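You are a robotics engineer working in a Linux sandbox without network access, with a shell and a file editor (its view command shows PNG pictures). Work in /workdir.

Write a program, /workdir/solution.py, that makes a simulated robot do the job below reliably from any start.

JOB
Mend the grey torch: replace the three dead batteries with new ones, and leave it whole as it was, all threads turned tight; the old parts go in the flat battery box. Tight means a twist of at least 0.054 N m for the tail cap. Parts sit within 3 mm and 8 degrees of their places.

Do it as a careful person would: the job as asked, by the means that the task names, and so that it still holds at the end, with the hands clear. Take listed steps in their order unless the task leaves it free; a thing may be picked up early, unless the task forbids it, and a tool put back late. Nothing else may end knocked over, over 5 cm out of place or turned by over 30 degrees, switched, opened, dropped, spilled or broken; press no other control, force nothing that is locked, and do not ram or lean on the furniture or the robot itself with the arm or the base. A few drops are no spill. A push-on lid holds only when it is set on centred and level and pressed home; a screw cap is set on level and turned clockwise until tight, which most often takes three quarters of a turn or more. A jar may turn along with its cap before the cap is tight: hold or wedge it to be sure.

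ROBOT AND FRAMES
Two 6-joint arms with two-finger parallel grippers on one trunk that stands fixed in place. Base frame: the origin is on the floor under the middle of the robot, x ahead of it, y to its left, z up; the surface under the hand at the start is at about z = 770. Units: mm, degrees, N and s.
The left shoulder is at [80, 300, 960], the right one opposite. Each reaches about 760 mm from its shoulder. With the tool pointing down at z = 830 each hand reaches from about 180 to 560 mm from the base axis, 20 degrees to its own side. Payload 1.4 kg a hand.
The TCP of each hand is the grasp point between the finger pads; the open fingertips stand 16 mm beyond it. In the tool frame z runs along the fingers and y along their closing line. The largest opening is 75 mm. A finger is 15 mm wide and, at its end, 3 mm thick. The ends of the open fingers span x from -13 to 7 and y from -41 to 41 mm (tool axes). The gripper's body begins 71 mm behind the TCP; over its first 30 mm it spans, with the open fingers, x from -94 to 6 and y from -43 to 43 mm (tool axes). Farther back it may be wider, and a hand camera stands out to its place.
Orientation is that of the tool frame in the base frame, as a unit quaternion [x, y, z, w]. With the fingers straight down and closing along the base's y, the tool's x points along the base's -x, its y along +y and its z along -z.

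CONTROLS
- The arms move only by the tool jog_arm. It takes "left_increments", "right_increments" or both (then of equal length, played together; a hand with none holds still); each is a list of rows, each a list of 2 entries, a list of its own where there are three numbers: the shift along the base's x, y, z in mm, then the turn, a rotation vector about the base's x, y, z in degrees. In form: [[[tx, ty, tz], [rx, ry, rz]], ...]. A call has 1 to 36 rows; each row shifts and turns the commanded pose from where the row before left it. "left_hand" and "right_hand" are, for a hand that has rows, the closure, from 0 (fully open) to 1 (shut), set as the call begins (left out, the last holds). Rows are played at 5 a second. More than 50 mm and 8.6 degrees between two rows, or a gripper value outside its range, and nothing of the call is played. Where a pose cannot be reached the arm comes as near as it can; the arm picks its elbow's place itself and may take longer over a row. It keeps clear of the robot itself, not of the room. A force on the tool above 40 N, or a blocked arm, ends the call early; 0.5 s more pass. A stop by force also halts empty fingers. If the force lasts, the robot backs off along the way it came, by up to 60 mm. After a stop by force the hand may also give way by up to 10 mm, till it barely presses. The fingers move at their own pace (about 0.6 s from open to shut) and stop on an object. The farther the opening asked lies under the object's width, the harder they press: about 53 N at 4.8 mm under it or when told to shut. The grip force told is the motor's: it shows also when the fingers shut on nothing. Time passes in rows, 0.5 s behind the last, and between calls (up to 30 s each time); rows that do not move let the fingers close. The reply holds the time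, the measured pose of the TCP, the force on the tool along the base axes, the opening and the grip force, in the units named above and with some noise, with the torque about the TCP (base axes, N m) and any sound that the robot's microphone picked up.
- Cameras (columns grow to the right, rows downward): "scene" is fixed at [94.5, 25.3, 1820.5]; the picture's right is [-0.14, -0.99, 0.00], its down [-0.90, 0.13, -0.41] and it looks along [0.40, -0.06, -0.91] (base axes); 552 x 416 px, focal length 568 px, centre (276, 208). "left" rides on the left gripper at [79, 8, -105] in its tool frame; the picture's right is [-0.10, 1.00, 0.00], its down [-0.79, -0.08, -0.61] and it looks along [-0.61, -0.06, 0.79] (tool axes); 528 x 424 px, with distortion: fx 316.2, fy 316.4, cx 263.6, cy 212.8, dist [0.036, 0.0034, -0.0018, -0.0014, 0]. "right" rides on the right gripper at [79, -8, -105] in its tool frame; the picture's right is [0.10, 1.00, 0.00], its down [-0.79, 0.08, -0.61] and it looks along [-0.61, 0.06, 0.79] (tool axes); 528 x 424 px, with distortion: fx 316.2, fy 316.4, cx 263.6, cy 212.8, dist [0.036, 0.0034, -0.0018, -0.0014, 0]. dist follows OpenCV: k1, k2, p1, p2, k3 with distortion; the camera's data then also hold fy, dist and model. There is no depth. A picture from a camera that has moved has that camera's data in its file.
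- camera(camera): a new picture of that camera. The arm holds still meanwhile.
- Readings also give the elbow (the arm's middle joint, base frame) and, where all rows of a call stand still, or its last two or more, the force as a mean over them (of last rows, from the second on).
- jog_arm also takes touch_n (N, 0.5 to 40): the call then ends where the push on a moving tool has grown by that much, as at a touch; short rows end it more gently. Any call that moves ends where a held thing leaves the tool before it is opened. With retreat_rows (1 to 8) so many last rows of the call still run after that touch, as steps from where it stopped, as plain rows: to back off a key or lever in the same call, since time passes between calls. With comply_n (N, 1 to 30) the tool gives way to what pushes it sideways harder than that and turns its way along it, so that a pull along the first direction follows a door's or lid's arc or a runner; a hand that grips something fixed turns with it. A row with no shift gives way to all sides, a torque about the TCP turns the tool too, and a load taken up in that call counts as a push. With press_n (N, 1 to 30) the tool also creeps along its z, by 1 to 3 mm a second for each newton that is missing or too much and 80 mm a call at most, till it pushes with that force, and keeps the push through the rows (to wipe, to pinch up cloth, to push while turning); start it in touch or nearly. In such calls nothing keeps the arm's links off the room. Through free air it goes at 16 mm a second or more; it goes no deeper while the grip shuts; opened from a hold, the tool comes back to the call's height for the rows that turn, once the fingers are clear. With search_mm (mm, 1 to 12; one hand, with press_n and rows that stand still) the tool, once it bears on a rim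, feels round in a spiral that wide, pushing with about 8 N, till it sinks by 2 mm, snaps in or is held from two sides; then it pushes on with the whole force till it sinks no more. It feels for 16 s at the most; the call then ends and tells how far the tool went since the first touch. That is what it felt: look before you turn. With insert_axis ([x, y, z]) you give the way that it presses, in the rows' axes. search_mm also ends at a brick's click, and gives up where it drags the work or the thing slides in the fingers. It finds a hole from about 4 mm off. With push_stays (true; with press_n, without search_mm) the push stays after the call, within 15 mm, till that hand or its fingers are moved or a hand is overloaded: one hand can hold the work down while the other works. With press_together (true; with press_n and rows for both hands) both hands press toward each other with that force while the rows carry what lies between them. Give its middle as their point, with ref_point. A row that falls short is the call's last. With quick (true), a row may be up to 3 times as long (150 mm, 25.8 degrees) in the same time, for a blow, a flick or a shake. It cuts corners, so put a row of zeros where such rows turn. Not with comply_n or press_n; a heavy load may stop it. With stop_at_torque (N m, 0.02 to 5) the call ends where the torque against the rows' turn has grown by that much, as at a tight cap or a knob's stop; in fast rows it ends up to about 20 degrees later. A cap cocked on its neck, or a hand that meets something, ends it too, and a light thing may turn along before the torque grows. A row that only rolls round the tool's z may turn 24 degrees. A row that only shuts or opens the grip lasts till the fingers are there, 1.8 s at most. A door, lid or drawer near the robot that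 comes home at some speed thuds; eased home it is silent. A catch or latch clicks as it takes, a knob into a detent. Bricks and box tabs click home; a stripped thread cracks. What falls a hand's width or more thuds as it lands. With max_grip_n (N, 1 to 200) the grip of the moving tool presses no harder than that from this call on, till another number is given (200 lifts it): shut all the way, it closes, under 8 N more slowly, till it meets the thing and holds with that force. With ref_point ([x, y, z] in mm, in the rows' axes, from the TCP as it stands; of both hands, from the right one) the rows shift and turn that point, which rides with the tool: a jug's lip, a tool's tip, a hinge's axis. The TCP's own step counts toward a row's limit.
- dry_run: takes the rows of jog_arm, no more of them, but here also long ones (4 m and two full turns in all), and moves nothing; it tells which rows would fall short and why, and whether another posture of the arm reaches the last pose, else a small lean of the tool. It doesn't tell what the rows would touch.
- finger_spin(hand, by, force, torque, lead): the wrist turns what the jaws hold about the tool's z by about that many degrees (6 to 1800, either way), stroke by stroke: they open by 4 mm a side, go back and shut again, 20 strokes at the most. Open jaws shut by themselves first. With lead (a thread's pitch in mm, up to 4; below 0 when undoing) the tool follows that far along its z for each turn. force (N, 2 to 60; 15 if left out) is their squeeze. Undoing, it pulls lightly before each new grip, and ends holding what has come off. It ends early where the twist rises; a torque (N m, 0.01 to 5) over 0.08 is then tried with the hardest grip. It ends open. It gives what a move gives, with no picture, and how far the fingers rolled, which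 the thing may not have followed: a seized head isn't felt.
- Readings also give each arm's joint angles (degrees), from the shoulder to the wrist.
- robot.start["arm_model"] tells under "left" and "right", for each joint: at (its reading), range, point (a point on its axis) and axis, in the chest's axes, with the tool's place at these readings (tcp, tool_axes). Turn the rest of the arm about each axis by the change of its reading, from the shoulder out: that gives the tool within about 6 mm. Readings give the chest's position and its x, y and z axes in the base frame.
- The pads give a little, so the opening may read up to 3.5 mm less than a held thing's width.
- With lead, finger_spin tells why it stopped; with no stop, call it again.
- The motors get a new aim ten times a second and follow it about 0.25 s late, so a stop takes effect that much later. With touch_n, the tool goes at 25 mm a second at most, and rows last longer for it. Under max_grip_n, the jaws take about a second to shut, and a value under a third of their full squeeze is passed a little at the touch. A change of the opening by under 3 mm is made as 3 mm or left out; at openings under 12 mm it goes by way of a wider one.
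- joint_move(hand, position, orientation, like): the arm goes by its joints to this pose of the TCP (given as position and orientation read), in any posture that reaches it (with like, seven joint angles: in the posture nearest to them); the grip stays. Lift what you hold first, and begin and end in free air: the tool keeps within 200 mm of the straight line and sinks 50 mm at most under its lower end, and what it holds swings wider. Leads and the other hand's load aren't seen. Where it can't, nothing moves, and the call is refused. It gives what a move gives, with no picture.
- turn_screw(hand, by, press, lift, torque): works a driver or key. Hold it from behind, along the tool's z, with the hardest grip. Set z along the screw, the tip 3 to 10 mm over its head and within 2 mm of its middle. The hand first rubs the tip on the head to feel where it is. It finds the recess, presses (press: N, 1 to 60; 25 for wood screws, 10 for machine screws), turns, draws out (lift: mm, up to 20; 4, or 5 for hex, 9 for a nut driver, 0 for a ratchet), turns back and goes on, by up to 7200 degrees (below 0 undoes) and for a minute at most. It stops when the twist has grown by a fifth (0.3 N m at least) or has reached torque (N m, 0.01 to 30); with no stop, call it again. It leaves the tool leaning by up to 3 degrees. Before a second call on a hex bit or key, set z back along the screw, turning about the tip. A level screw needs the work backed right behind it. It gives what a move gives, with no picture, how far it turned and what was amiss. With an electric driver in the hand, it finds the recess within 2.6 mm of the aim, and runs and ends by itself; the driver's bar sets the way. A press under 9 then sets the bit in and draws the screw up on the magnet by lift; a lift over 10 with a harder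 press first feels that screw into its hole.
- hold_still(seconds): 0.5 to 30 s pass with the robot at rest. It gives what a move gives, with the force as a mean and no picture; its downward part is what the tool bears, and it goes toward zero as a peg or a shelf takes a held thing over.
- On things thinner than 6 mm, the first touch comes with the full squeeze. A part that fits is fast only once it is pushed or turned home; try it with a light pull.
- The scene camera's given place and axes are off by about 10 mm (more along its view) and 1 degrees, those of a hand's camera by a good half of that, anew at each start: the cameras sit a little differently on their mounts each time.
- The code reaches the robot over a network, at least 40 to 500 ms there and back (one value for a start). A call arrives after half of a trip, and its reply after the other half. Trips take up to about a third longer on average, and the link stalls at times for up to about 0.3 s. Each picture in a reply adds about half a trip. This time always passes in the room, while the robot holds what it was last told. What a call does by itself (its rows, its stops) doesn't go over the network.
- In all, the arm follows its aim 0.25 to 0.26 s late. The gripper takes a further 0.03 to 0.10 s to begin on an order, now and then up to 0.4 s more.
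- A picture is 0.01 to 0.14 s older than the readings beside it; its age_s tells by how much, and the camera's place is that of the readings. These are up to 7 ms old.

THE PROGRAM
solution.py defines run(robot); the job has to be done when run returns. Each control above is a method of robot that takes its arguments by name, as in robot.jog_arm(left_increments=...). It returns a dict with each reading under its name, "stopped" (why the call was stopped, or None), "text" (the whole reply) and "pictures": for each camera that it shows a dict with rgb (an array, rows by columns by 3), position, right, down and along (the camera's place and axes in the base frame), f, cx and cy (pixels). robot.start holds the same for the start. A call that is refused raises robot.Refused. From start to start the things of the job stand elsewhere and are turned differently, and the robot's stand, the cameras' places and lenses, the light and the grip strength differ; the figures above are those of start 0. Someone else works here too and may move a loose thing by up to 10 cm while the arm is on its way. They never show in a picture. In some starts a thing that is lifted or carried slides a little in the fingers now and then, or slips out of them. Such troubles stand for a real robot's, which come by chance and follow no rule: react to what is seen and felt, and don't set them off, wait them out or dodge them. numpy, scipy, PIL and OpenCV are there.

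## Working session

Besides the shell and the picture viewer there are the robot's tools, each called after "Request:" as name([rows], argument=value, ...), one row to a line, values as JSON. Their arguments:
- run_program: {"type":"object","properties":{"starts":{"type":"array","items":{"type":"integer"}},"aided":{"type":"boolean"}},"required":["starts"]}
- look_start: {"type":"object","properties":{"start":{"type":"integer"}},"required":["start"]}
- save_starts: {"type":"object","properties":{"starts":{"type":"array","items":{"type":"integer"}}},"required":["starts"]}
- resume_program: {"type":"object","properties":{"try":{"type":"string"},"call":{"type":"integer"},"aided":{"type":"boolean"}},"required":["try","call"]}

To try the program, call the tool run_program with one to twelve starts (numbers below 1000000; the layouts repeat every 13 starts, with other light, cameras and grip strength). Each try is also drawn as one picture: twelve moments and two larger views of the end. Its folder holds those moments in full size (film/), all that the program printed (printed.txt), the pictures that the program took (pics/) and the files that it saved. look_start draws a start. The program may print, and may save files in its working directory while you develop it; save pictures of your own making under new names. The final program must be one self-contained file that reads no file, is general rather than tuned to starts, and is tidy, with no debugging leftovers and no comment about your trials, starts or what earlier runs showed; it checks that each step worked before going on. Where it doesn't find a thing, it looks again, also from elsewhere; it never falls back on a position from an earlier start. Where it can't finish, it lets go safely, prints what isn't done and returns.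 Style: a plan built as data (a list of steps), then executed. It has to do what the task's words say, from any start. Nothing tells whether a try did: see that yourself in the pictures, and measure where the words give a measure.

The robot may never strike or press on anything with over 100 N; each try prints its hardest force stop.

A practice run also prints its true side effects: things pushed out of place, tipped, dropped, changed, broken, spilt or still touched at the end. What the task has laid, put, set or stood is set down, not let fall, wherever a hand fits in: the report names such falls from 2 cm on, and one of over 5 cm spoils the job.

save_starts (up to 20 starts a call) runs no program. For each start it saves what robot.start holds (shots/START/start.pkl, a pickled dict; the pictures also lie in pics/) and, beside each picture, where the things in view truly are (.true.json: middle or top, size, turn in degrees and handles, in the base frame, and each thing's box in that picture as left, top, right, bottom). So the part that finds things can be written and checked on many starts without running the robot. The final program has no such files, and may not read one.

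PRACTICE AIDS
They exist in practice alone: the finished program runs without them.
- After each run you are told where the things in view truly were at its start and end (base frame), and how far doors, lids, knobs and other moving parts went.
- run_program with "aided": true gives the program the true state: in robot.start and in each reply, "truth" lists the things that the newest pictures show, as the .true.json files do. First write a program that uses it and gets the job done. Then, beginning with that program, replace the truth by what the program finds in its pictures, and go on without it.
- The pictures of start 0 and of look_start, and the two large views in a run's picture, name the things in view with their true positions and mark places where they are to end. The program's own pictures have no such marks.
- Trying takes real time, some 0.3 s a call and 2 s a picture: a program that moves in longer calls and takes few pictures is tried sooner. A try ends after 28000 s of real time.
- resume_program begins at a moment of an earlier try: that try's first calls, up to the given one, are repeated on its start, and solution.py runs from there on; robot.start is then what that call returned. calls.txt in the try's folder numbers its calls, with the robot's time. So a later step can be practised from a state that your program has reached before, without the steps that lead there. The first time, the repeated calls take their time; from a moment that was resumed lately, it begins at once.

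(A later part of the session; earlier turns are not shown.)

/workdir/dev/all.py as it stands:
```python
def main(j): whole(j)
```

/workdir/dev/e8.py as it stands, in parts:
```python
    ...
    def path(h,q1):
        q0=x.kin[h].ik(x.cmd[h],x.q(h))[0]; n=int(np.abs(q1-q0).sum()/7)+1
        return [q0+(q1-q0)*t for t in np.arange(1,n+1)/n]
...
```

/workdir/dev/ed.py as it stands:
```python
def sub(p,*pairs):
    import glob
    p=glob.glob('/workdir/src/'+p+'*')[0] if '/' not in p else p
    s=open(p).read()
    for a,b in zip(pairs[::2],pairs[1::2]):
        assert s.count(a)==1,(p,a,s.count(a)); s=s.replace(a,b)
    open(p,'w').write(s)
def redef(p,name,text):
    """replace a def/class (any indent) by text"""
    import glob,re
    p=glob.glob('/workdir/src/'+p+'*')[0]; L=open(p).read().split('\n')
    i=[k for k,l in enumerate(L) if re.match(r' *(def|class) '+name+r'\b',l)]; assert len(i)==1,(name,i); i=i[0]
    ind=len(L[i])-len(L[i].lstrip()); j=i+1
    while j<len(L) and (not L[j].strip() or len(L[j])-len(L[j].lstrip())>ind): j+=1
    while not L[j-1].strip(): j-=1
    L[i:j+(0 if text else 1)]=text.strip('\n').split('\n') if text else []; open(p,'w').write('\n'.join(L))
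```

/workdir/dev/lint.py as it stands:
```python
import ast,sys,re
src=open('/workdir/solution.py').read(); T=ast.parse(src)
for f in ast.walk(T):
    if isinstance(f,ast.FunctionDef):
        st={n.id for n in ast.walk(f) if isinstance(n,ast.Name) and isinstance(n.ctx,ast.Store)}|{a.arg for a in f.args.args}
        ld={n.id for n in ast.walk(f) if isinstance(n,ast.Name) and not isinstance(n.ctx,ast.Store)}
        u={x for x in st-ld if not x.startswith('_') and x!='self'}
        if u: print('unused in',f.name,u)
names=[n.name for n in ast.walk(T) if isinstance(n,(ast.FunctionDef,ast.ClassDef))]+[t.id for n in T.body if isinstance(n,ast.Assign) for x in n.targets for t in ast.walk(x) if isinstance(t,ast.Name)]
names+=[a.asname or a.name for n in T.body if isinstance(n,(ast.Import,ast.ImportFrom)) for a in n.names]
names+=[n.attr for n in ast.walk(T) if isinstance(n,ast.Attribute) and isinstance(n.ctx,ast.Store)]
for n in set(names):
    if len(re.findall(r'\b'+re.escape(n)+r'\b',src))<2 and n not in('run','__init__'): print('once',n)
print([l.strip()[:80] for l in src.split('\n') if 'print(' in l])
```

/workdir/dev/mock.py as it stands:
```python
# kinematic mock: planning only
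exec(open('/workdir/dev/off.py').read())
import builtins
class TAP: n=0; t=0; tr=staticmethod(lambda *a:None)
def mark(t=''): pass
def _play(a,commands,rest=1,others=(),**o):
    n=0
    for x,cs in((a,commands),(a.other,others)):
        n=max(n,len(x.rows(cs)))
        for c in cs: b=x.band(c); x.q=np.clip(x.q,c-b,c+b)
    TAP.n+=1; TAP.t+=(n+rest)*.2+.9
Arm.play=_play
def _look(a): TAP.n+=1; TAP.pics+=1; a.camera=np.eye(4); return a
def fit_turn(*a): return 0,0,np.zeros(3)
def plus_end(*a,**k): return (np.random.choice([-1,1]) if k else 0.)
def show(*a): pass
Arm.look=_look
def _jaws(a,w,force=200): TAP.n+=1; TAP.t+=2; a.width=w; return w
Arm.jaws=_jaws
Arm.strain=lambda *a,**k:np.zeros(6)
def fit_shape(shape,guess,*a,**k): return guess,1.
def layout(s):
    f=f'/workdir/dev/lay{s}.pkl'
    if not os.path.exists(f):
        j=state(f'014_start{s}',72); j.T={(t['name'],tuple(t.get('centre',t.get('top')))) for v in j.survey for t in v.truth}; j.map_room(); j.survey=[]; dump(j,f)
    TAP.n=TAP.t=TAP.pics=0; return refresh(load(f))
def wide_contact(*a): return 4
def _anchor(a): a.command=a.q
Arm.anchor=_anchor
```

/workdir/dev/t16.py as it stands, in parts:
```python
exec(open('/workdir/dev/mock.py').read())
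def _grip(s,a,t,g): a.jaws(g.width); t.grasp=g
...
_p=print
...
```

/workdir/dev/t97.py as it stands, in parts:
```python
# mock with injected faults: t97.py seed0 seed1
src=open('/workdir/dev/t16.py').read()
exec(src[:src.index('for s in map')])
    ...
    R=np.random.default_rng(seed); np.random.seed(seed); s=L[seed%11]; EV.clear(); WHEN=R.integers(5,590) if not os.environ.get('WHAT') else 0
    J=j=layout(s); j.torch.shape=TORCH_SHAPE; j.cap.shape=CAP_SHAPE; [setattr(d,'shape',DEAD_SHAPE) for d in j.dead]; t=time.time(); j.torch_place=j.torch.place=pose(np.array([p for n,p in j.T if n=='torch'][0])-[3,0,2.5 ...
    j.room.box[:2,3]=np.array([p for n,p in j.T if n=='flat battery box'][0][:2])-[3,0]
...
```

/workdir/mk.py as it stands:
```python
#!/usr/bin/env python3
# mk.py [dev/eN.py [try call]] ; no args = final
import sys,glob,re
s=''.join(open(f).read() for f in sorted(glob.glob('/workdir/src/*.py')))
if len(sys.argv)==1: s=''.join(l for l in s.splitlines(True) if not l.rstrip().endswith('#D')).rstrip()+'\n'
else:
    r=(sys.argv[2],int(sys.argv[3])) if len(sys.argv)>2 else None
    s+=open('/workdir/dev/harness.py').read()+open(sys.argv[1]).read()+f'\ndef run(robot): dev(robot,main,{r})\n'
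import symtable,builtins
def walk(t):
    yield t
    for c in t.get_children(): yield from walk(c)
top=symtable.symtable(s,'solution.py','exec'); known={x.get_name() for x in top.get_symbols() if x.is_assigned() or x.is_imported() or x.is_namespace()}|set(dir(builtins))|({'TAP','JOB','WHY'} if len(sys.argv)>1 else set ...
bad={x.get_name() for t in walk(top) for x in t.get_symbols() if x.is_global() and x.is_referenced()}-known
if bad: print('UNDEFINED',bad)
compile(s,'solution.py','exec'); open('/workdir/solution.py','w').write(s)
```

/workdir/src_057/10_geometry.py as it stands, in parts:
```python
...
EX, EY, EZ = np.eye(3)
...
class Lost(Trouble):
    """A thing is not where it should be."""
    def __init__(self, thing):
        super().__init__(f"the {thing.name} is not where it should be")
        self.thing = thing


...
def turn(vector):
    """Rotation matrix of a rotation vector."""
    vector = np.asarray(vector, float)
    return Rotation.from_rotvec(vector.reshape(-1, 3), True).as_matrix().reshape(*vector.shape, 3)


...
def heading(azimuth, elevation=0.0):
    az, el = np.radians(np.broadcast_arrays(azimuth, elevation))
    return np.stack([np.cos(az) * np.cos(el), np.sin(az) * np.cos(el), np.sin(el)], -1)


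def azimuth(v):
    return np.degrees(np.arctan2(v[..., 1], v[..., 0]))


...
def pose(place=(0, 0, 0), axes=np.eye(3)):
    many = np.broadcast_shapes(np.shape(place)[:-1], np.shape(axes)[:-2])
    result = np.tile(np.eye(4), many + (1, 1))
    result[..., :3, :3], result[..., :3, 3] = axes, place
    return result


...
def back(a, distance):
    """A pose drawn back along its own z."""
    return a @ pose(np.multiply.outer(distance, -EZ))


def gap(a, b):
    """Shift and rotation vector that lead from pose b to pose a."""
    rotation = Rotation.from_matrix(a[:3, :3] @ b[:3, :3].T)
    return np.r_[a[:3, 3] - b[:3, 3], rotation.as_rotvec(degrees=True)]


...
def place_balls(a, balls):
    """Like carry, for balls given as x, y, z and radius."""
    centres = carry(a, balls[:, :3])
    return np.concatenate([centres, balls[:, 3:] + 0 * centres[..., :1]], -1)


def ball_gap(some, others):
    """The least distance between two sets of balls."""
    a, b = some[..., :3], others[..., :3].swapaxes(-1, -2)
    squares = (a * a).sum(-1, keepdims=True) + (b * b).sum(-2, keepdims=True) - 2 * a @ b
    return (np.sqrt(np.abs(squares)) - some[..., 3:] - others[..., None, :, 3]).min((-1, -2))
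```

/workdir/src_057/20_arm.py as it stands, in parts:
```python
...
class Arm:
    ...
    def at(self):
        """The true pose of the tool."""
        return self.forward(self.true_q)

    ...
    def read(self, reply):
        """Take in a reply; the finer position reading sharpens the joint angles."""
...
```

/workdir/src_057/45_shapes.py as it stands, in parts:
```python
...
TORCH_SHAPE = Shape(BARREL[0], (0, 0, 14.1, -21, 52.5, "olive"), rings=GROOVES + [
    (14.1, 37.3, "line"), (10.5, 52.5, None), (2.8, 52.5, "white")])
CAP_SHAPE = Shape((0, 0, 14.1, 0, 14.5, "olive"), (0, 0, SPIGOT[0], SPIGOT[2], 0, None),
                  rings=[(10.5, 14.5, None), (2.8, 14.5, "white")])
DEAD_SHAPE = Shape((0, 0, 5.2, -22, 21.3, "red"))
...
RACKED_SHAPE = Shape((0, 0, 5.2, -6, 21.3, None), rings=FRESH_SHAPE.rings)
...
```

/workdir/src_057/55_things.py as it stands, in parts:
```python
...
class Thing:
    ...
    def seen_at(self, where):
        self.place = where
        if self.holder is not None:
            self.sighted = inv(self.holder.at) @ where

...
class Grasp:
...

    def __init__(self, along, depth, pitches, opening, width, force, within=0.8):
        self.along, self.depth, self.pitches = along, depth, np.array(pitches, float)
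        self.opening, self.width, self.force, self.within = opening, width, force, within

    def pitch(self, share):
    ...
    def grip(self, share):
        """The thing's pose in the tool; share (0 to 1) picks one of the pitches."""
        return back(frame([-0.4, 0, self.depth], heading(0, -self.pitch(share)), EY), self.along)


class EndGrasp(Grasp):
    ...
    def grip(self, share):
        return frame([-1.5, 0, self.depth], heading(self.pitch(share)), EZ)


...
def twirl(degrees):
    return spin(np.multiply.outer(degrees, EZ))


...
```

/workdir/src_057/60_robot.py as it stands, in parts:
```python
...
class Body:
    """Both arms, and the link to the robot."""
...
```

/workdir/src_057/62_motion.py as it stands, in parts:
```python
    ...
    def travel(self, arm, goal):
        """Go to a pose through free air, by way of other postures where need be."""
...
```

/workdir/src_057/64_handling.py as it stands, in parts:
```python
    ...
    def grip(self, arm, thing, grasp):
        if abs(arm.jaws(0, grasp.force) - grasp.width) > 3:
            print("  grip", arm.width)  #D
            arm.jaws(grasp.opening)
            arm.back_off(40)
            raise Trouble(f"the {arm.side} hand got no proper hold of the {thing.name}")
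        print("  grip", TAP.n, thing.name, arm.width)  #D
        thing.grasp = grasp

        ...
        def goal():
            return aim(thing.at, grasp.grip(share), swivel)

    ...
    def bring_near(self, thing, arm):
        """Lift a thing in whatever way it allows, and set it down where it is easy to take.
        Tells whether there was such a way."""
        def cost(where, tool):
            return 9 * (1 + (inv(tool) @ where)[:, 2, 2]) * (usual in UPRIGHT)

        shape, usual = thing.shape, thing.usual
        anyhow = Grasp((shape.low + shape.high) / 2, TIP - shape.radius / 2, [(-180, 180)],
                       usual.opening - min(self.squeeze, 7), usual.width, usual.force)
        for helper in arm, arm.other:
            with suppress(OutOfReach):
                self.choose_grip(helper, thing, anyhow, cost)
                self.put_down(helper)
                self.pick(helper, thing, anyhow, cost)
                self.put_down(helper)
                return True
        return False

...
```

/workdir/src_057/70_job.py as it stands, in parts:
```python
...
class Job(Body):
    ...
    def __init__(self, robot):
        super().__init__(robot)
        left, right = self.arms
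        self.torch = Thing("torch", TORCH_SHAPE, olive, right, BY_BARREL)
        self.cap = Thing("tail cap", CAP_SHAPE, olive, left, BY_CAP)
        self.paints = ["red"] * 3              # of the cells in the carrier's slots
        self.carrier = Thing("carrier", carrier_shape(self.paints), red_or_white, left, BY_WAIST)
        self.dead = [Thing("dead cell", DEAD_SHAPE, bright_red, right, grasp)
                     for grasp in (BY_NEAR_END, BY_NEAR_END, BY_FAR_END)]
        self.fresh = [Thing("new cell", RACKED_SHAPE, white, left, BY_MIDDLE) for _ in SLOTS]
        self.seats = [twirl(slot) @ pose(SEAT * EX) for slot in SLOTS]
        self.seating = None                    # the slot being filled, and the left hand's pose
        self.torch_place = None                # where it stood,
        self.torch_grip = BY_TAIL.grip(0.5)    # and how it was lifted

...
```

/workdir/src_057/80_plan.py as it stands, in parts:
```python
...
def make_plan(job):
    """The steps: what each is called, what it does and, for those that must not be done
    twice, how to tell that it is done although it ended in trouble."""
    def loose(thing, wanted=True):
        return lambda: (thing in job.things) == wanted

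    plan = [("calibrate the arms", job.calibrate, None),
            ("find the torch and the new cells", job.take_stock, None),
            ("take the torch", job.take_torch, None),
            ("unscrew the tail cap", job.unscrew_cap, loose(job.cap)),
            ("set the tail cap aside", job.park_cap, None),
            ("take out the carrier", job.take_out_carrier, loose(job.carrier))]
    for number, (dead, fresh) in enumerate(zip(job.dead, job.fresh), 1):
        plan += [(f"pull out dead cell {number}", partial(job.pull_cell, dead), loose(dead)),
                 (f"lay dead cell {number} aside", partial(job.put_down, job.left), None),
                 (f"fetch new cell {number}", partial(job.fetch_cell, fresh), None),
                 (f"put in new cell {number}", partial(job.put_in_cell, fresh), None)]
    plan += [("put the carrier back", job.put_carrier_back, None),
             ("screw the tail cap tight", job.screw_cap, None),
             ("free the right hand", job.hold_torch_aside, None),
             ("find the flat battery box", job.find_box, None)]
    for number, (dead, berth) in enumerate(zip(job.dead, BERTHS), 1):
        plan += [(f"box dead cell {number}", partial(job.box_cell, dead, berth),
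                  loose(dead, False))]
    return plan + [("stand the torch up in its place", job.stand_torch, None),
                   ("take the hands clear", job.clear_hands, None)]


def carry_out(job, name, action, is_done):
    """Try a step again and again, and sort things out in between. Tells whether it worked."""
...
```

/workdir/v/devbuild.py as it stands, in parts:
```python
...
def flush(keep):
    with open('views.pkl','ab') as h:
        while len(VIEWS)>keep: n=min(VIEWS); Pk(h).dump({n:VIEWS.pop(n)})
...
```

```bash
cd /workdir; cp -r src src_057_keep 2>/dev/null; python3 - <<'E'
import sys; sys.path.insert(0,'/workdir/dev')
from ed import *
sub('55','''    def __init__(self, along, depth, pitches, opening, width, force, within=0.8):
        self.along, self.depth, self.pitches = along, depth, np.array(pitches, float)
        self.opening, self.width, self.force, self.within = opening, width, force, within
''','''    def __init__(self, along, depth, pitches, opening, width, force, within=0.8, leeway=3):
        self.along, self.depth, self.pitches = along, depth, np.array(pitches, float)
        self.opening, self.force, self.within = opening, force, within
        self.width, self.leeway = width, leeway        # at which the fingers must come to rest
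''')
sub('64','''grasp.force) - grasp.width) > 3:''','''grasp.force) - grasp.width) > grasp.leeway:''')
sub('64','''usual.opening - min(self.squeeze, 7), usual.width, usual.force)''','''usual.opening - min(self.squeeze, 7), usual.width, usual.force,
                       leeway=5)               # the fingers may meet a thicker part of it''')
E
./mk.py dev/all.py; cat dev/t16.py; nproc
```

```text
exec(open('/workdir/dev/mock.py').read())
def _grip(s,a,t,g): a.jaws(g.width); t.grasp=g
Body.grip=_grip
def _feel(s,site,edge,stages):
    p=[12,0,-20] if stages[-1]==ENTERING[-1] else [12,0,-2] if stages is CAPPING else [0,0,0]
    s.left.go(dipped(s.right.load.at@site,p,0)@inv(edge),pace=3)
Job.feel_in=_feel
Job.push=lambda *a:None
Job.stands_proud=lambda *a:np.zeros(2)
Job.measure_both=lambda s,*a:[a.look() for a in s.arms]
TAP.rel=TAP.tr
def _free(s,f):
    for _ in f: s.relax()
    if f[0]==0: return False
    s.left.go(back(s.left.at,40)); return True
Job.comes_free=_free
def _tight(s):
    for p in s.strokes(-1): s.left.follow(p); s.let_go(s.left); return 500
Job.turn_tight=_tight
Room.find_box=lambda *a:True
Job.check_boxed=lambda s,*a:s.scan(s.right,s.room.box[:3,3])
_p=print
def print(*a,**k):
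    if V_ or 'TROUBLE' in str(a[0]) or ':' in str(a[0]) or str(a[0]).startswith(('---','    ')): _p(*a,**k)
V_=os.environ.get('V')
for s in map(int,sys.argv[1:]):
    j=layout(s); j.torch.shape=TORCH_SHAPE; j.cap.shape=CAP_SHAPE; [setattr(d,'shape',DEAD_SHAPE) for d in j.dead]; t=time.time(); j.torch_place=j.torch.place=pose(np.array([p for n,p in j.T if n=='torch'][0])-[3,0,2.5]); j.things=[j.torch]+j.fresh; print('---',s,j.room.edge)
    j.room.box[:2,3]=np.array([p for n,p in j.T if n=='flat battery box'][0][:2])-[3,0]
    for c,p in zip(j.fresh,sorted([p for n,p in j.T if n=='new white battery'],key=lambda p:p[1])): c.place=pose(np.array(p)-[3,0,2.5]); c.shape=RACKED_SHAPE
    for st in make_plan(j)[2:]:
        if not carry_out(j,*st): _p('FAILED'); break
        if st[0]=='take out the carrier': j.carrier.sighted=j.carrier.grip=j.carrier.grip@twirl(s*60+30)
        print(st[0],round(TAP.t))
    _p(round(time.time()-t,1),round(TAP.t),TAP.n,TAP.pics,'torch off',gap(j.torch.at,j.torch_place)[:3].round())
2
```

```bash
cd /workdir; cat dev/mock.py; cat src/62_motion.py
```

```text
# kinematic mock: planning only
exec(open('/workdir/dev/off.py').read())
import builtins
class TAP: n=0; t=0; tr=staticmethod(lambda *a:None)
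def mark(t=''): pass
def _play(a,commands,rest=1,others=(),**o):
    n=0
    for x,cs in((a,commands),(a.other,others)):
        n=max(n,len(x.rows(cs)))
        for c in cs: b=x.band(c); x.q=np.clip(x.q,c-b,c+b)
    TAP.n+=1; TAP.t+=(n+rest)*.2+.9
Arm.play=_play
def _look(a): TAP.n+=1; TAP.pics+=1; a.camera=np.eye(4); return a
def fit_turn(*a): return 0,0,np.zeros(3)
def plus_end(*a,**k): return (np.random.choice([-1,1]) if k else 0.)
def show(*a): pass
Arm.look=_look
def _jaws(a,w,force=200): TAP.n+=1; TAP.t+=2; a.width=w; return w
Arm.jaws=_jaws
Arm.strain=lambda *a,**k:np.zeros(6)
def fit_shape(shape,guess,*a,**k): return guess,1.
def layout(s):
    f=f'/workdir/dev/lay{s}.pkl'
    if not os.path.exists(f):
        j=state(f'014_start{s}',72); j.T={(t['name'],tuple(t.get('centre',t.get('top')))) for v in j.survey for t in v.truth}; j.map_room(); j.survey=[]; dump(j,f)
    TAP.n=TAP.t=TAP.pics=0; return refresh(load(f))
def wide_contact(*a): return 4
def _anchor(a): a.command=a.q
Arm.anchor=_anchor
    # -- keeping clear

    def clearance(self, postures, width=None, touched=None):
        """The room left around arms in the given postures, many at once. With touched, a list
        of things that are worked on, the fingers may meet those, the table and each other."""
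        balls = [arm.balls(q, arm.width if width is None or arm.load else width, arm.load)
                 for arm, q in postures.items()]
        resting = [place_balls(thing.at, thing.shape.balls) for thing in self.things
                   if thing.holder is None and thing not in (touched or [])]
        gaps, recoil = [], 10 * (touched is not None and len(balls) == 2)
        for (body, tips), q in zip(balls, postures.values()):
            for part in (body, tips) if np.ndim(q) > 1 else ():
                gaps.append((self.room.distance(part[..., :3]) - part[..., 3]).min(-1))
                gaps += [ball_gap(part, np.vstack(resting)) - recoil] if resting else []
                if part is body or touched is None:
                    gaps.append((part[..., 2] - part[..., 3]).min(-1) - self.room.top)
        if len(balls) == 2:
            pairs = list(itertools.product(*balls))
            gaps += [ball_gap(*pair) for pair in (pairs if touched is None else pairs[:3])]
            gaps.append(ball_gap(*(body[..., :7, :] for body, _ in balls)) - FOREARMS_APART)
        return np.min(gaps, 0)

    def choose(self, ranges, lay_out, width, touched, what):
        """The values within ranges that suit best.

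        lay_out(*values) gives, for many values at once, a cost and a list of moments, each
        a dict of tool poses by arm. All moments have to be in reach and clear."""
        def rate(values):
            cost, moments = lay_out(*values.T)
            moments = [{arm: arm.inverse(tool) for arm, tool in each.items()} for each in moments]
            margin = np.min([np.minimum(arm.margin(q), WRIST_SWING - np.abs(q[:, 4] - 90))
                             for each in moments for arm, q in each.items()], 0)
            way = sum(norm(q - arm.q) for arm, q in moments[0].items())
            cost = cost + shortfall(margin, 3, 14) + way / 300
            total = np.full(len(values), np.inf)
            for batch in np.array_split(np.argsort(cost), len(values) // 100):
                if cost[batch[0]] < np.sort(total)[9]:
                    room = np.min([self.clearance({arm: q[batch] for arm, q in each.items()},
                                                  width, touched) for each in moments], 0)
                    total[batch] = cost[batch] + shortfall(room + self.squeeze, 1, 16)
            return total

        (low, high), random = np.array(ranges, float).T, self.random
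        values = random.uniform(low, high, (min(200 * 3 ** len(ranges), 12000), len(ranges)))
        for scatter in (0.08, 0.05, 0.025, 0.012, 0):
            total = rate(values)
            best = values[np.argsort(total)[:10]]
            nearby = best + scatter * (high - low) * random.normal(size=(40,) + best.shape)
            values = np.clip(np.vstack([best, *nearby]), low, high)
        print("  choose", what, best[0], round(total.min(), 2))  #D
        globals()["WHY"] = lambda v=best[0]: explain(self, lay_out, v, width, touched)  #D
        if total.min() >= UNFIT:
            WHY()  #D
            raise OutOfReach(f"there is no room or reach to {what}")
        return best[0]

    def travel(self, arm, goal):
        """Go to a pose through free air, by way of other postures where need be."""
        def route(*stops):
            stops = [start, *stops, end]
            return np.array([q for a, b in zip(stops, stops[1:]) for q in [a] + arm.swing(b, a)])

        def mouth_up(path):
            tools = arm.forward(path)
            axes = (tools @ arm.load.grip)[:, :3, 2]
            lifts = np.maximum(angle(axes, EZ) - 86, 0)[:, None] * unit(np.cross(axes, EZ))
            return arm.inverse(pose(tools[:, :3, 3], turn(lifts) @ tools[:, :3, :3]))

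        def keeps(values, ample, way):
            """Whether values are ample, or grow along the way from either end."""
            needed = np.minimum(values[0] + way, values[-1] + way[-1] - way)
            return (values + 2 > np.minimum(needed, ample)).all()

        def is_free(path, ample):
            path = np.linspace(path[:-1], path[1:], 3, axis=1).reshape(-1, 6)
            room = self.clearance({arm: path, arm.other: arm.other.true_q})
            way = np.r_[0, np.cumsum(norm(np.diff(path, axis=0)))]
            return (keeps(room, ample, 0.7 * way) and keeps(arm.margin(path), 3, 0.05 * way)
                    and np.diff(way).max() < 15)

        start, end, random = arm.true_q, arm.solve(goal), self.random
        escapes = [[arm.inverse(moved(back(tool, away), [0, arm.sign * aside, rise]))
                    for away, aside, rise in grid([0, 40], [0, 50], [0, 40, 90])]
                   for tool in (arm.at, goal)]
        paths = [route()] + [route(*stops) for stops in itertools.product(*escapes)]
        for scatter in np.linspace(8, 30, 500):
            middle = random.normal(random.dirichlet([1, 1, 1]) @ [start, end, HOME], scatter)
            paths.append(route(random.choice(escapes[0]), middle, random.choice(escapes[1])))
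        for hanging in random.normal(HOME[:5], [20, 10, 10, 10, 10], (100, 5)):
            paths.append(route(random.choice(escapes[0]), np.r_[hanging, start[5]],
                               np.r_[hanging, end[5]], random.choice(escapes[1])))
        paths.sort(key=len)
        spills = arm.load is not None and arm.load.spills
        free = (path for ample in (22, 6) for path in (map(mouth_up, paths) if spills else paths)
                if is_free(path, ample))
        path = next(free, None)
        if path is None:
            print("    way", start.round(), end.round(), self.clearance({arm: route(), arm.other: arm.other.true_q}).round())  #D
            raise Trouble(f"the {arm.side} hand finds no free way")
        arm.follow(path[1:], 3)

    def make_way(self, arm, *goals):
        """Take an arm out of the way of the other one, which is to take the given poses."""
        def gaps(q):
            mine = np.concatenate(arm.balls(q, arm.width, arm.load), -2)
            return np.array([ball_gap(balls, busy.reshape(-1, 4)) for balls in mine])

        busy = np.hstack(arm.other.balls(arm.other.inverse(np.array(goals)), 50, arm.other.load))
        if gaps(arm.true_q[None]) > 45:
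            return
        if arm.load is None:
            return self.travel(arm, arm.forward(HOME if gaps(HOME[None]) > 35 else OUTWARD))

        def aside(x, y, z, yaw):
            return pose(np.stack([x, y, z], -1), turn(np.multiply.outer(yaw, EZ)) @ arm.at[:3, :3])

        def lay_out(*values):
            tool = aside(*values)
            return (shortfall(gaps(arm.inverse(tool)), 45, 60) + self.room.peril(tool[:, :3, 3])
                    + norm(tool[:, :3, 3] - arm.at[:3, 3]) / 200), [{arm: tool}]

        self.travel(arm, aside(*self.choose([(200, 480), (-350, 350), (850, 980), (-60, 60)],
                                            lay_out, None, None, "make way")))

    def tilt_together(self, about, degrees):
        """Turn both hands as one, so that the z axis of the pose about rises, and back again.
        Toward the end the left hand draws away along that axis, to make up for its lag."""
        left, right = self.arms
        middle, start, beside = pose(about[:3, 3]), right.at, left.at
        for share, away in (0.15, 0), (0.45, 0), (0.75, 0), (1, 0), (0.7, 0), (0.35, 2), (0, 9):
            relative = inv(start) @ moved(beside, away * about[:3, 2])
            tilt = spin(share * degrees * unit(np.cross(about[:3, 2], EZ)))
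            goal = middle @ tilt @ inv(middle) @ start
            path = right.line([goal], 4)
            left.play(left.leading(left.solve(right.forward(path) @ relative)), 2,
                      right.leading(path))
            print("  tilt", TAP.n, gap(inv(right.at) @ left.at, relative))  #D
            right.bias = right.bias + 0.7 * (path[-1] - right.true_q)      # its load drags it down
            left.settle(right.at @ relative, 2.5)

    def press(self, force, point, rows=3):
        """Have the left hand push on what the right one holds, and that one push back."""
        left, right = (np.linspace(arm.command, arm.q + arm.bias
                                   + arm.strain(arm.true_q, arm.sign * force, point), rows + 1)[1:]
                       for arm in self.arms)
        self.left.play(left, 2, right)

    def relax(self):
        self.press(np.zeros(3), np.zeros(3), 1)
```

```bash
cd /workdir; cat > dev/t122.py <<'E'
# mock: a resting part is moved by up to 10 cm while the hand is on its way. t122.py seed0 seed1
src=open('/workdir/dev/t16.py').read()
exec(src[:src.index('for s in map')])
R=None; EV=[]
def shove(j,t):
    for _ in range(200):
        w=pose(t.at[:3,3]+R.uniform(50,100)*heading(R.uniform(0,360)),turn(EZ*R.uniform(-45,45))@t.at[:3,:3])
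        b=place_balls(w,t.shape.balls)
        if w[0,3]>j.room.edge+22 and (j.room.leeway(b[:,:3])-b[:,3]).min()>2 and all(ball_gap(b,place_balls(e.at,e.shape.balls))>3 for e in j.things if e is not t and e.holder is None): return w
_ci=Body.close_in
def close_in(s,arm,t,goal,*a):
    if t.holder is None and not EV and t.name==WHAT[0] and STEP.startswith(WHAT[1]):
        w=shove(s,t)
        if w is not None:
            s.travel(arm,back(goal(),55)); t.fallen=w; EV.append((t.name,t.at[:2,3].round(),w[:2,3].round(),round(azimuth(w[:3,2])))); _p('   moved',EV[-1]); raise Lost(t)
    return _ci(s,arm,t,goal,*a)
Body.close_in=close_in
def spot(s,t,views):
    t.seen_at(t.__dict__.pop('fallen',t.at)); return True
Body.spot=spot
CASES=[('torch','put the carrier'),('tail cap','screw'),('torch','take the torch'),('torch','put the carrier')]
L=[0,1,2,3,4,5,6,7,9,10,11]
for seed in range(int(sys.argv[1]),int(sys.argv[2])):
    R=np.random.default_rng(seed); np.random.seed(seed); s=L[seed%11]; EV.clear(); WHAT=CASES[seed%4]
    J=j=layout(s); j.torch.shape=TORCH_SHAPE; j.cap.shape=CAP_SHAPE; [setattr(d,'shape',DEAD_SHAPE) for d in j.dead]; t=time.time(); j.torch_place=j.torch.place=pose(np.array([p for n,p in j.T if n=='torch'][0])-[3,0,2.5]); j.things=[j.torch]+j.fresh; _p('--- seed',seed,'layout',s,WHAT)
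    j.room.box[:2,3]=np.array([p for n,p in j.T if n=='flat battery box'][0][:2])-[3,0]
    for c,p in zip(j.fresh,sorted([p for n,p in j.T if n=='new white battery'],key=lambda p:p[1])): c.place=pose(np.array(p)-[3,0,2.5]); c.shape=RACKED_SHAPE
    try:
      plan=make_plan(j)[2:]
      plan=[p for p in plan if not any(w in p[0] for w in ('cell 2','cell 3','box','new cell'))]
      for st in plan:
        STEP=st[0]
        if not carry_out(j,*st): _p('FAILED',seed,st[0]); break
        if st[0]=='take out the carrier': j.carrier.sighted=j.carrier.grip=j.carrier.grip@twirl(s*60+30)
    except Exception: _p('CRASH',seed,traceback.format_exc()[-600:])
    _p('END',seed,round(TAP.t),gap(j.torch.at,j.torch_place)[:3].round(),round(time.time()-t)); sys.stdout.flush()
E
export OMP_NUM_THREADS=1 OPENBLAS_NUM_THREADS=1
(timeout 540 python3 dev/t122.py 0 20 > /tmp/m1.txt 2>&1 &) ; timeout 540 python3 dev/t122.py 20 40 > /tmp/m2.txt 2>&1; sleep 5; cat /tmp/m1.txt /tmp/m2.txt | grep -v "TROUBLE\|^    [a-z]* *[0-9\[-]" | cut -c1-170 | head -150
```

```text
--- seed 0 layout 0 ('torch', 'put the carrier')
   moved ('torch', array([ 408., -172.]), array([398., -90.]), 139)
put the carrier back: the torch is not where it should be
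END 0 484 [-0. -0.  3.] 13
--- seed 1 layout 1 ('tail cap', 'screw')
   moved ('tail cap', array([338., 420.]), array([410., 397.]), 0)
screw the tail cap tight: the tail cap is not where it should be
END 1 478 [-4.  5.  3.] 14
--- seed 2 layout 2 ('torch', 'take the torch')
   moved ('torch', array([348.,  87.]), array([329., 147.]), 0)
take the torch: the torch is not where it should be
END 2 501 [-1. -0.  3.] 18
--- seed 3 layout 3 ('torch', 'put the carrier')
   moved ('torch', array([339.,  30.]), array([404.,  74.]), 174)
put the carrier back: the torch is not where it should be
END 3 494 [-0.  0.  3.] 16
--- seed 4 layout 4 ('torch', 'put the carrier')
   moved ('torch', array([ 340., -116.]), array([ 298., -150.]), 169)
put the carrier back: the torch is not where it should be
put the carrier back: there is no room or reach to pick up the torch
END 4 519 [ 0. -0.  3.] 15
--- seed 5 layout 5 ('tail cap', 'screw')
   moved ('tail cap', array([390., 420.]), array([422., 336.]), 28)
screw the tail cap tight: the tail cap is not where it should be
END 5 490 [-1. -0.  3.] 14
--- seed 6 layout 6 ('torch', 'take the torch')
   moved ('torch', array([451., -13.]), array([408.,  51.]), 0)
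take the torch: the torch is not where it should be
END 6 526 [ 0. -0.  3.] 16
--- seed 7 layout 7 ('torch', 'put the carrier')
   moved ('torch', array([287., 113.]), array([352.,  64.]), 21)
put the carrier back: the torch is not where it should be
put the carrier back: there is no room or reach to pick up the torch
END 7 559 [-1.  0.  3.] 20
--- seed 8 layout 9 ('torch', 'put the carrier')
   moved ('torch', array([ 321., -169.]), array([ 387., -174.]), 164)
put the carrier back: the torch is not where it should be
END 8 524 [-4. -0.  3.] 15
--- seed 9 layout 10 ('tail cap', 'screw')
   moved ('tail cap', array([394., 420.]), array([373., 511.]), 34)
screw the tail cap tight: the tail cap is not where it should be
END 9 508 [-0. -0.  3.] 16
--- seed 10 layout 11 ('torch', 'take the torch')
   moved ('torch', array([260., 151.]), array([286., 245.]), 0)
take the torch: the torch is not where it should be
END 10 482 [0. 1. 3.] 16
--- seed 11 layout 0 ('torch', 'put the carrier')
   moved ('torch', array([ 408., -172.]), array([ 439., -130.]), -142)
put the carrier back: the torch is not where it should be
END 11 490 [-0.  0.  3.] 14
--- seed 12 layout 1 ('torch', 'put the carrier')
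   moved ('torch', array([341., -15.]), array([400., -35.]), 152)
put the carrier back: the torch is not where it should be
END 12 483 [-3.  6.  3.] 17
--- seed 13 layout 2 ('tail cap', 'screw')
   moved ('tail cap', array([364., 420.]), array([421., 346.]), 59)
screw the tail cap tight: the tail cap is not where it should be
END 13 498 [-0.  0.  3.] 19
--- seed 14 layout 3 ('torch', 'take the torch')
   moved ('torch', array([313., 228.]), array([254., 298.]), 0)
take the torch: the torch is not where it should be
END 14 502 [-1. -0.  3.] 21
--- seed 15 layout 4 ('torch', 'put the carrier')
   moved ('torch', array([ 340., -116.]), array([ 293., -139.]), 148)
put the carrier back: the torch is not where it should be
END 15 493 [-0. -0.  3.] 17
--- seed 16 layout 5 ('torch', 'put the carrier')
   moved ('torch', array([ 393., -170.]), array([ 322., -137.]), 143)
put the carrier back: the torch is not where it should be
END 16 494 [-0.  0.  3.] 18
--- seed 17 layout 6 ('tail cap', 'screw')
   moved ('tail cap', array([338., 420.]), array([387., 498.]), 37)
screw the tail cap tight: the tail cap is not where it should be
END 17 510 [-1. -0.  3.] 19
--- seed 18 layout 7 ('torch', 'take the torch')
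   moved ('torch', array([354.,  90.]), array([340.,  21.]), 0)
take the torch: the torch is not where it should be
END 18 496 [-0. -0.  3.] 18
--- seed 19 layout 9 ('torch', 'put the carrier')
   moved ('torch', array([ 321., -169.]), array([ 301., -120.]), -160)
put the carrier back: the torch is not where it should be
END 19 516 [-1.  1.  3.] 16
--- seed 20 layout 10 ('torch', 'put the carrier')
   moved ('torch', array([396.,  58.]), array([334.,  73.]), -56)
put the carrier back: the torch is not where it should be
END 20 511 [-1.  0.  3.] 18
--- seed 21 layout 11 ('tail cap', 'screw')
   moved ('tail cap', array([289., 420.]), array([218., 365.]), 53)
screw the tail cap tight: the tail cap is not where it should be
END 21 510 [-0.  0.  3.] 18
--- seed 22 layout 0 ('torch', 'take the torch')
   moved ('torch', array([436., -51.]), array([457.,  14.]), 0)
take the torch: the torch is not where it should be
END 22 491 [ 1. -1.  3.] 13
--- seed 23 layout 1 ('torch', 'put the carrier')
   moved ('torch', array([341., -15.]), array([353.,  44.]), -161)
put the carrier back: the torch is not where it should be
END 23 485 [-4.  5.  3.] 15
--- seed 24 layout 2 ('torch', 'put the carrier')
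   moved ('torch', array([289.,  80.]), array([369., 129.]), 18)
put the carrier back: the torch is not where it should be
put the carrier back: there is no room or reach to pick up the torch
END 24 542 [-0.  0.  3.] 17
--- seed 25 layout 3 ('tail cap', 'screw')
   moved ('tail cap', array([333., 420.]), array([391., 420.]), 5)
screw the tail cap tight: the tail cap is not where it should be
END 25 488 [-0. -0.  3.] 16
--- seed 26 layout 4 ('torch', 'take the torch')
   moved ('torch', array([ 437., -116.]), array([444., -42.]), 0)
take the torch: the torch is not where it should be
END 26 515 [-0.  1.  3.] 16
--- seed 27 layout 5 ('torch', 'put the carrier')
   moved ('torch', array([ 393., -170.]), array([360., -92.]), 146)
put the carrier back: the torch is not where it should be
END 27 499 [-0. -0.  3.] 16
--- seed 28 layout 6 ('torch', 'put the carrier')
   moved ('torch', array([338., -14.]), array([388.,   2.]), 165)
put the carrier back: the torch is not where it should be
END 28 509 [-1. -0.  3.] 17
--- seed 29 layout 7 ('tail cap', 'screw')
   moved ('tail cap', array([303., 420.]), array([250., 418.]), 39)
screw the tail cap tight: the tail cap is not where it should be
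END 29 505 [0. 0. 3.] 19
--- seed 30 layout 9 ('torch', 'take the torch')
   moved ('torch', array([ 434., -102.]), array([378., -75.]), 0)
take the torch: the torch is not where it should be
END 30 527 [  1. -11.   3.] 16
--- seed 31 layout 10 ('torch', 'put the carrier')
   moved ('torch', array([396.,  58.]), array([483.,  97.]), -7)
put the carrier back: the torch is not where it should be
put the carrier back: there is no room or reach to pick up the torch
END 31 551 [-0.  0.  3.] 19
--- seed 32 layout 11 ('torch', 'put the carrier')
   moved ('torch', array([290.,  32.]), array([238.,   6.]), 169)
put the carrier back: the torch is not where it should be
put the carrier back: there is no room or reach to pick up the torch
put the carrier back: there is no room or reach to pick up the torch
put the carrier back: there is no room or reach to pick up the torch
END 32 605 [1. 0. 3.] 22
--- seed 33 layout 0 ('tail cap', 'screw')
   moved ('tail cap', array([434., 420.]), array([368., 390.]), 57)
screw the tail cap tight: the tail cap is not where it should be
END 33 484 [-0. -1.  3.] 14
--- seed 34 layout 1 ('torch', 'take the torch')
   moved ('torch', array([339., 147.]), array([374., 111.]), 0)
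take the torch: the torch is not where it should be
END 34 504 [ -2. -24.   3.] 16
--- seed 35 layout 2 ('torch', 'put the carrier')
   moved ('torch', array([289.,  80.]), array([326.,  -8.]), -34)
put the carrier back: the torch is not where it should be
```

```bash
cd /workdir; grep -c "^END" /tmp/m1.txt /tmp/m2.txt; grep "FAILED\|CRASH" /tmp/m1.txt /tmp/m2.txt; ./mk.py; python3 dev/lint.py; awk 'length>100' solution.py; diff final_057.py solution.py; cp solution.py final_058.py; cp -r src src_058; rm -rf src_057_keep
```

```text
/tmp/m1.txt:20
/tmp/m2.txt:20
unused in reddish {'light'}
unused in bright_red {'light', 'yellow'}
unused in olive {'yellow'}
unused in power_symbol {'yellow'}
['print(f"The tail cap stops at a twist of {twists[-1]:.2f} N m.")', 'print(f"{name}: {trouble}")', 'print("Not done:", "; ".join(name for name, _, _ in plan))', 'print("The torch is mended, and its dead cells are in the flat battery box.")']
1238c1238
<     def __init__(self, along, depth, pitches, opening, width, force, within=0.8):
---
>     def __init__(self, along, depth, pitches, opening, width, force, within=0.8, leeway=3):
1240c1240,1241
<         self.opening, self.width, self.force, self.within = opening, width, force, within
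---
>         self.opening, self.force, self.within = opening, force, within
>         self.width, self.leeway = width, leeway        # at which the fingers must come to rest
1713c1714
<         if abs(arm.jaws(0, grasp.force) - grasp.width) > 3:
---
>         if abs(arm.jaws(0, grasp.force) - grasp.width) > grasp.leeway:
1880c1881,1882
<                        usual.opening - min(self.squeeze, 7), usual.width, usual.force)
---
>                        usual.opening - min(self.squeeze, 7), usual.width, usual.force,
>                        leeway=5)               # the fingers may meet a thicker part of it
```

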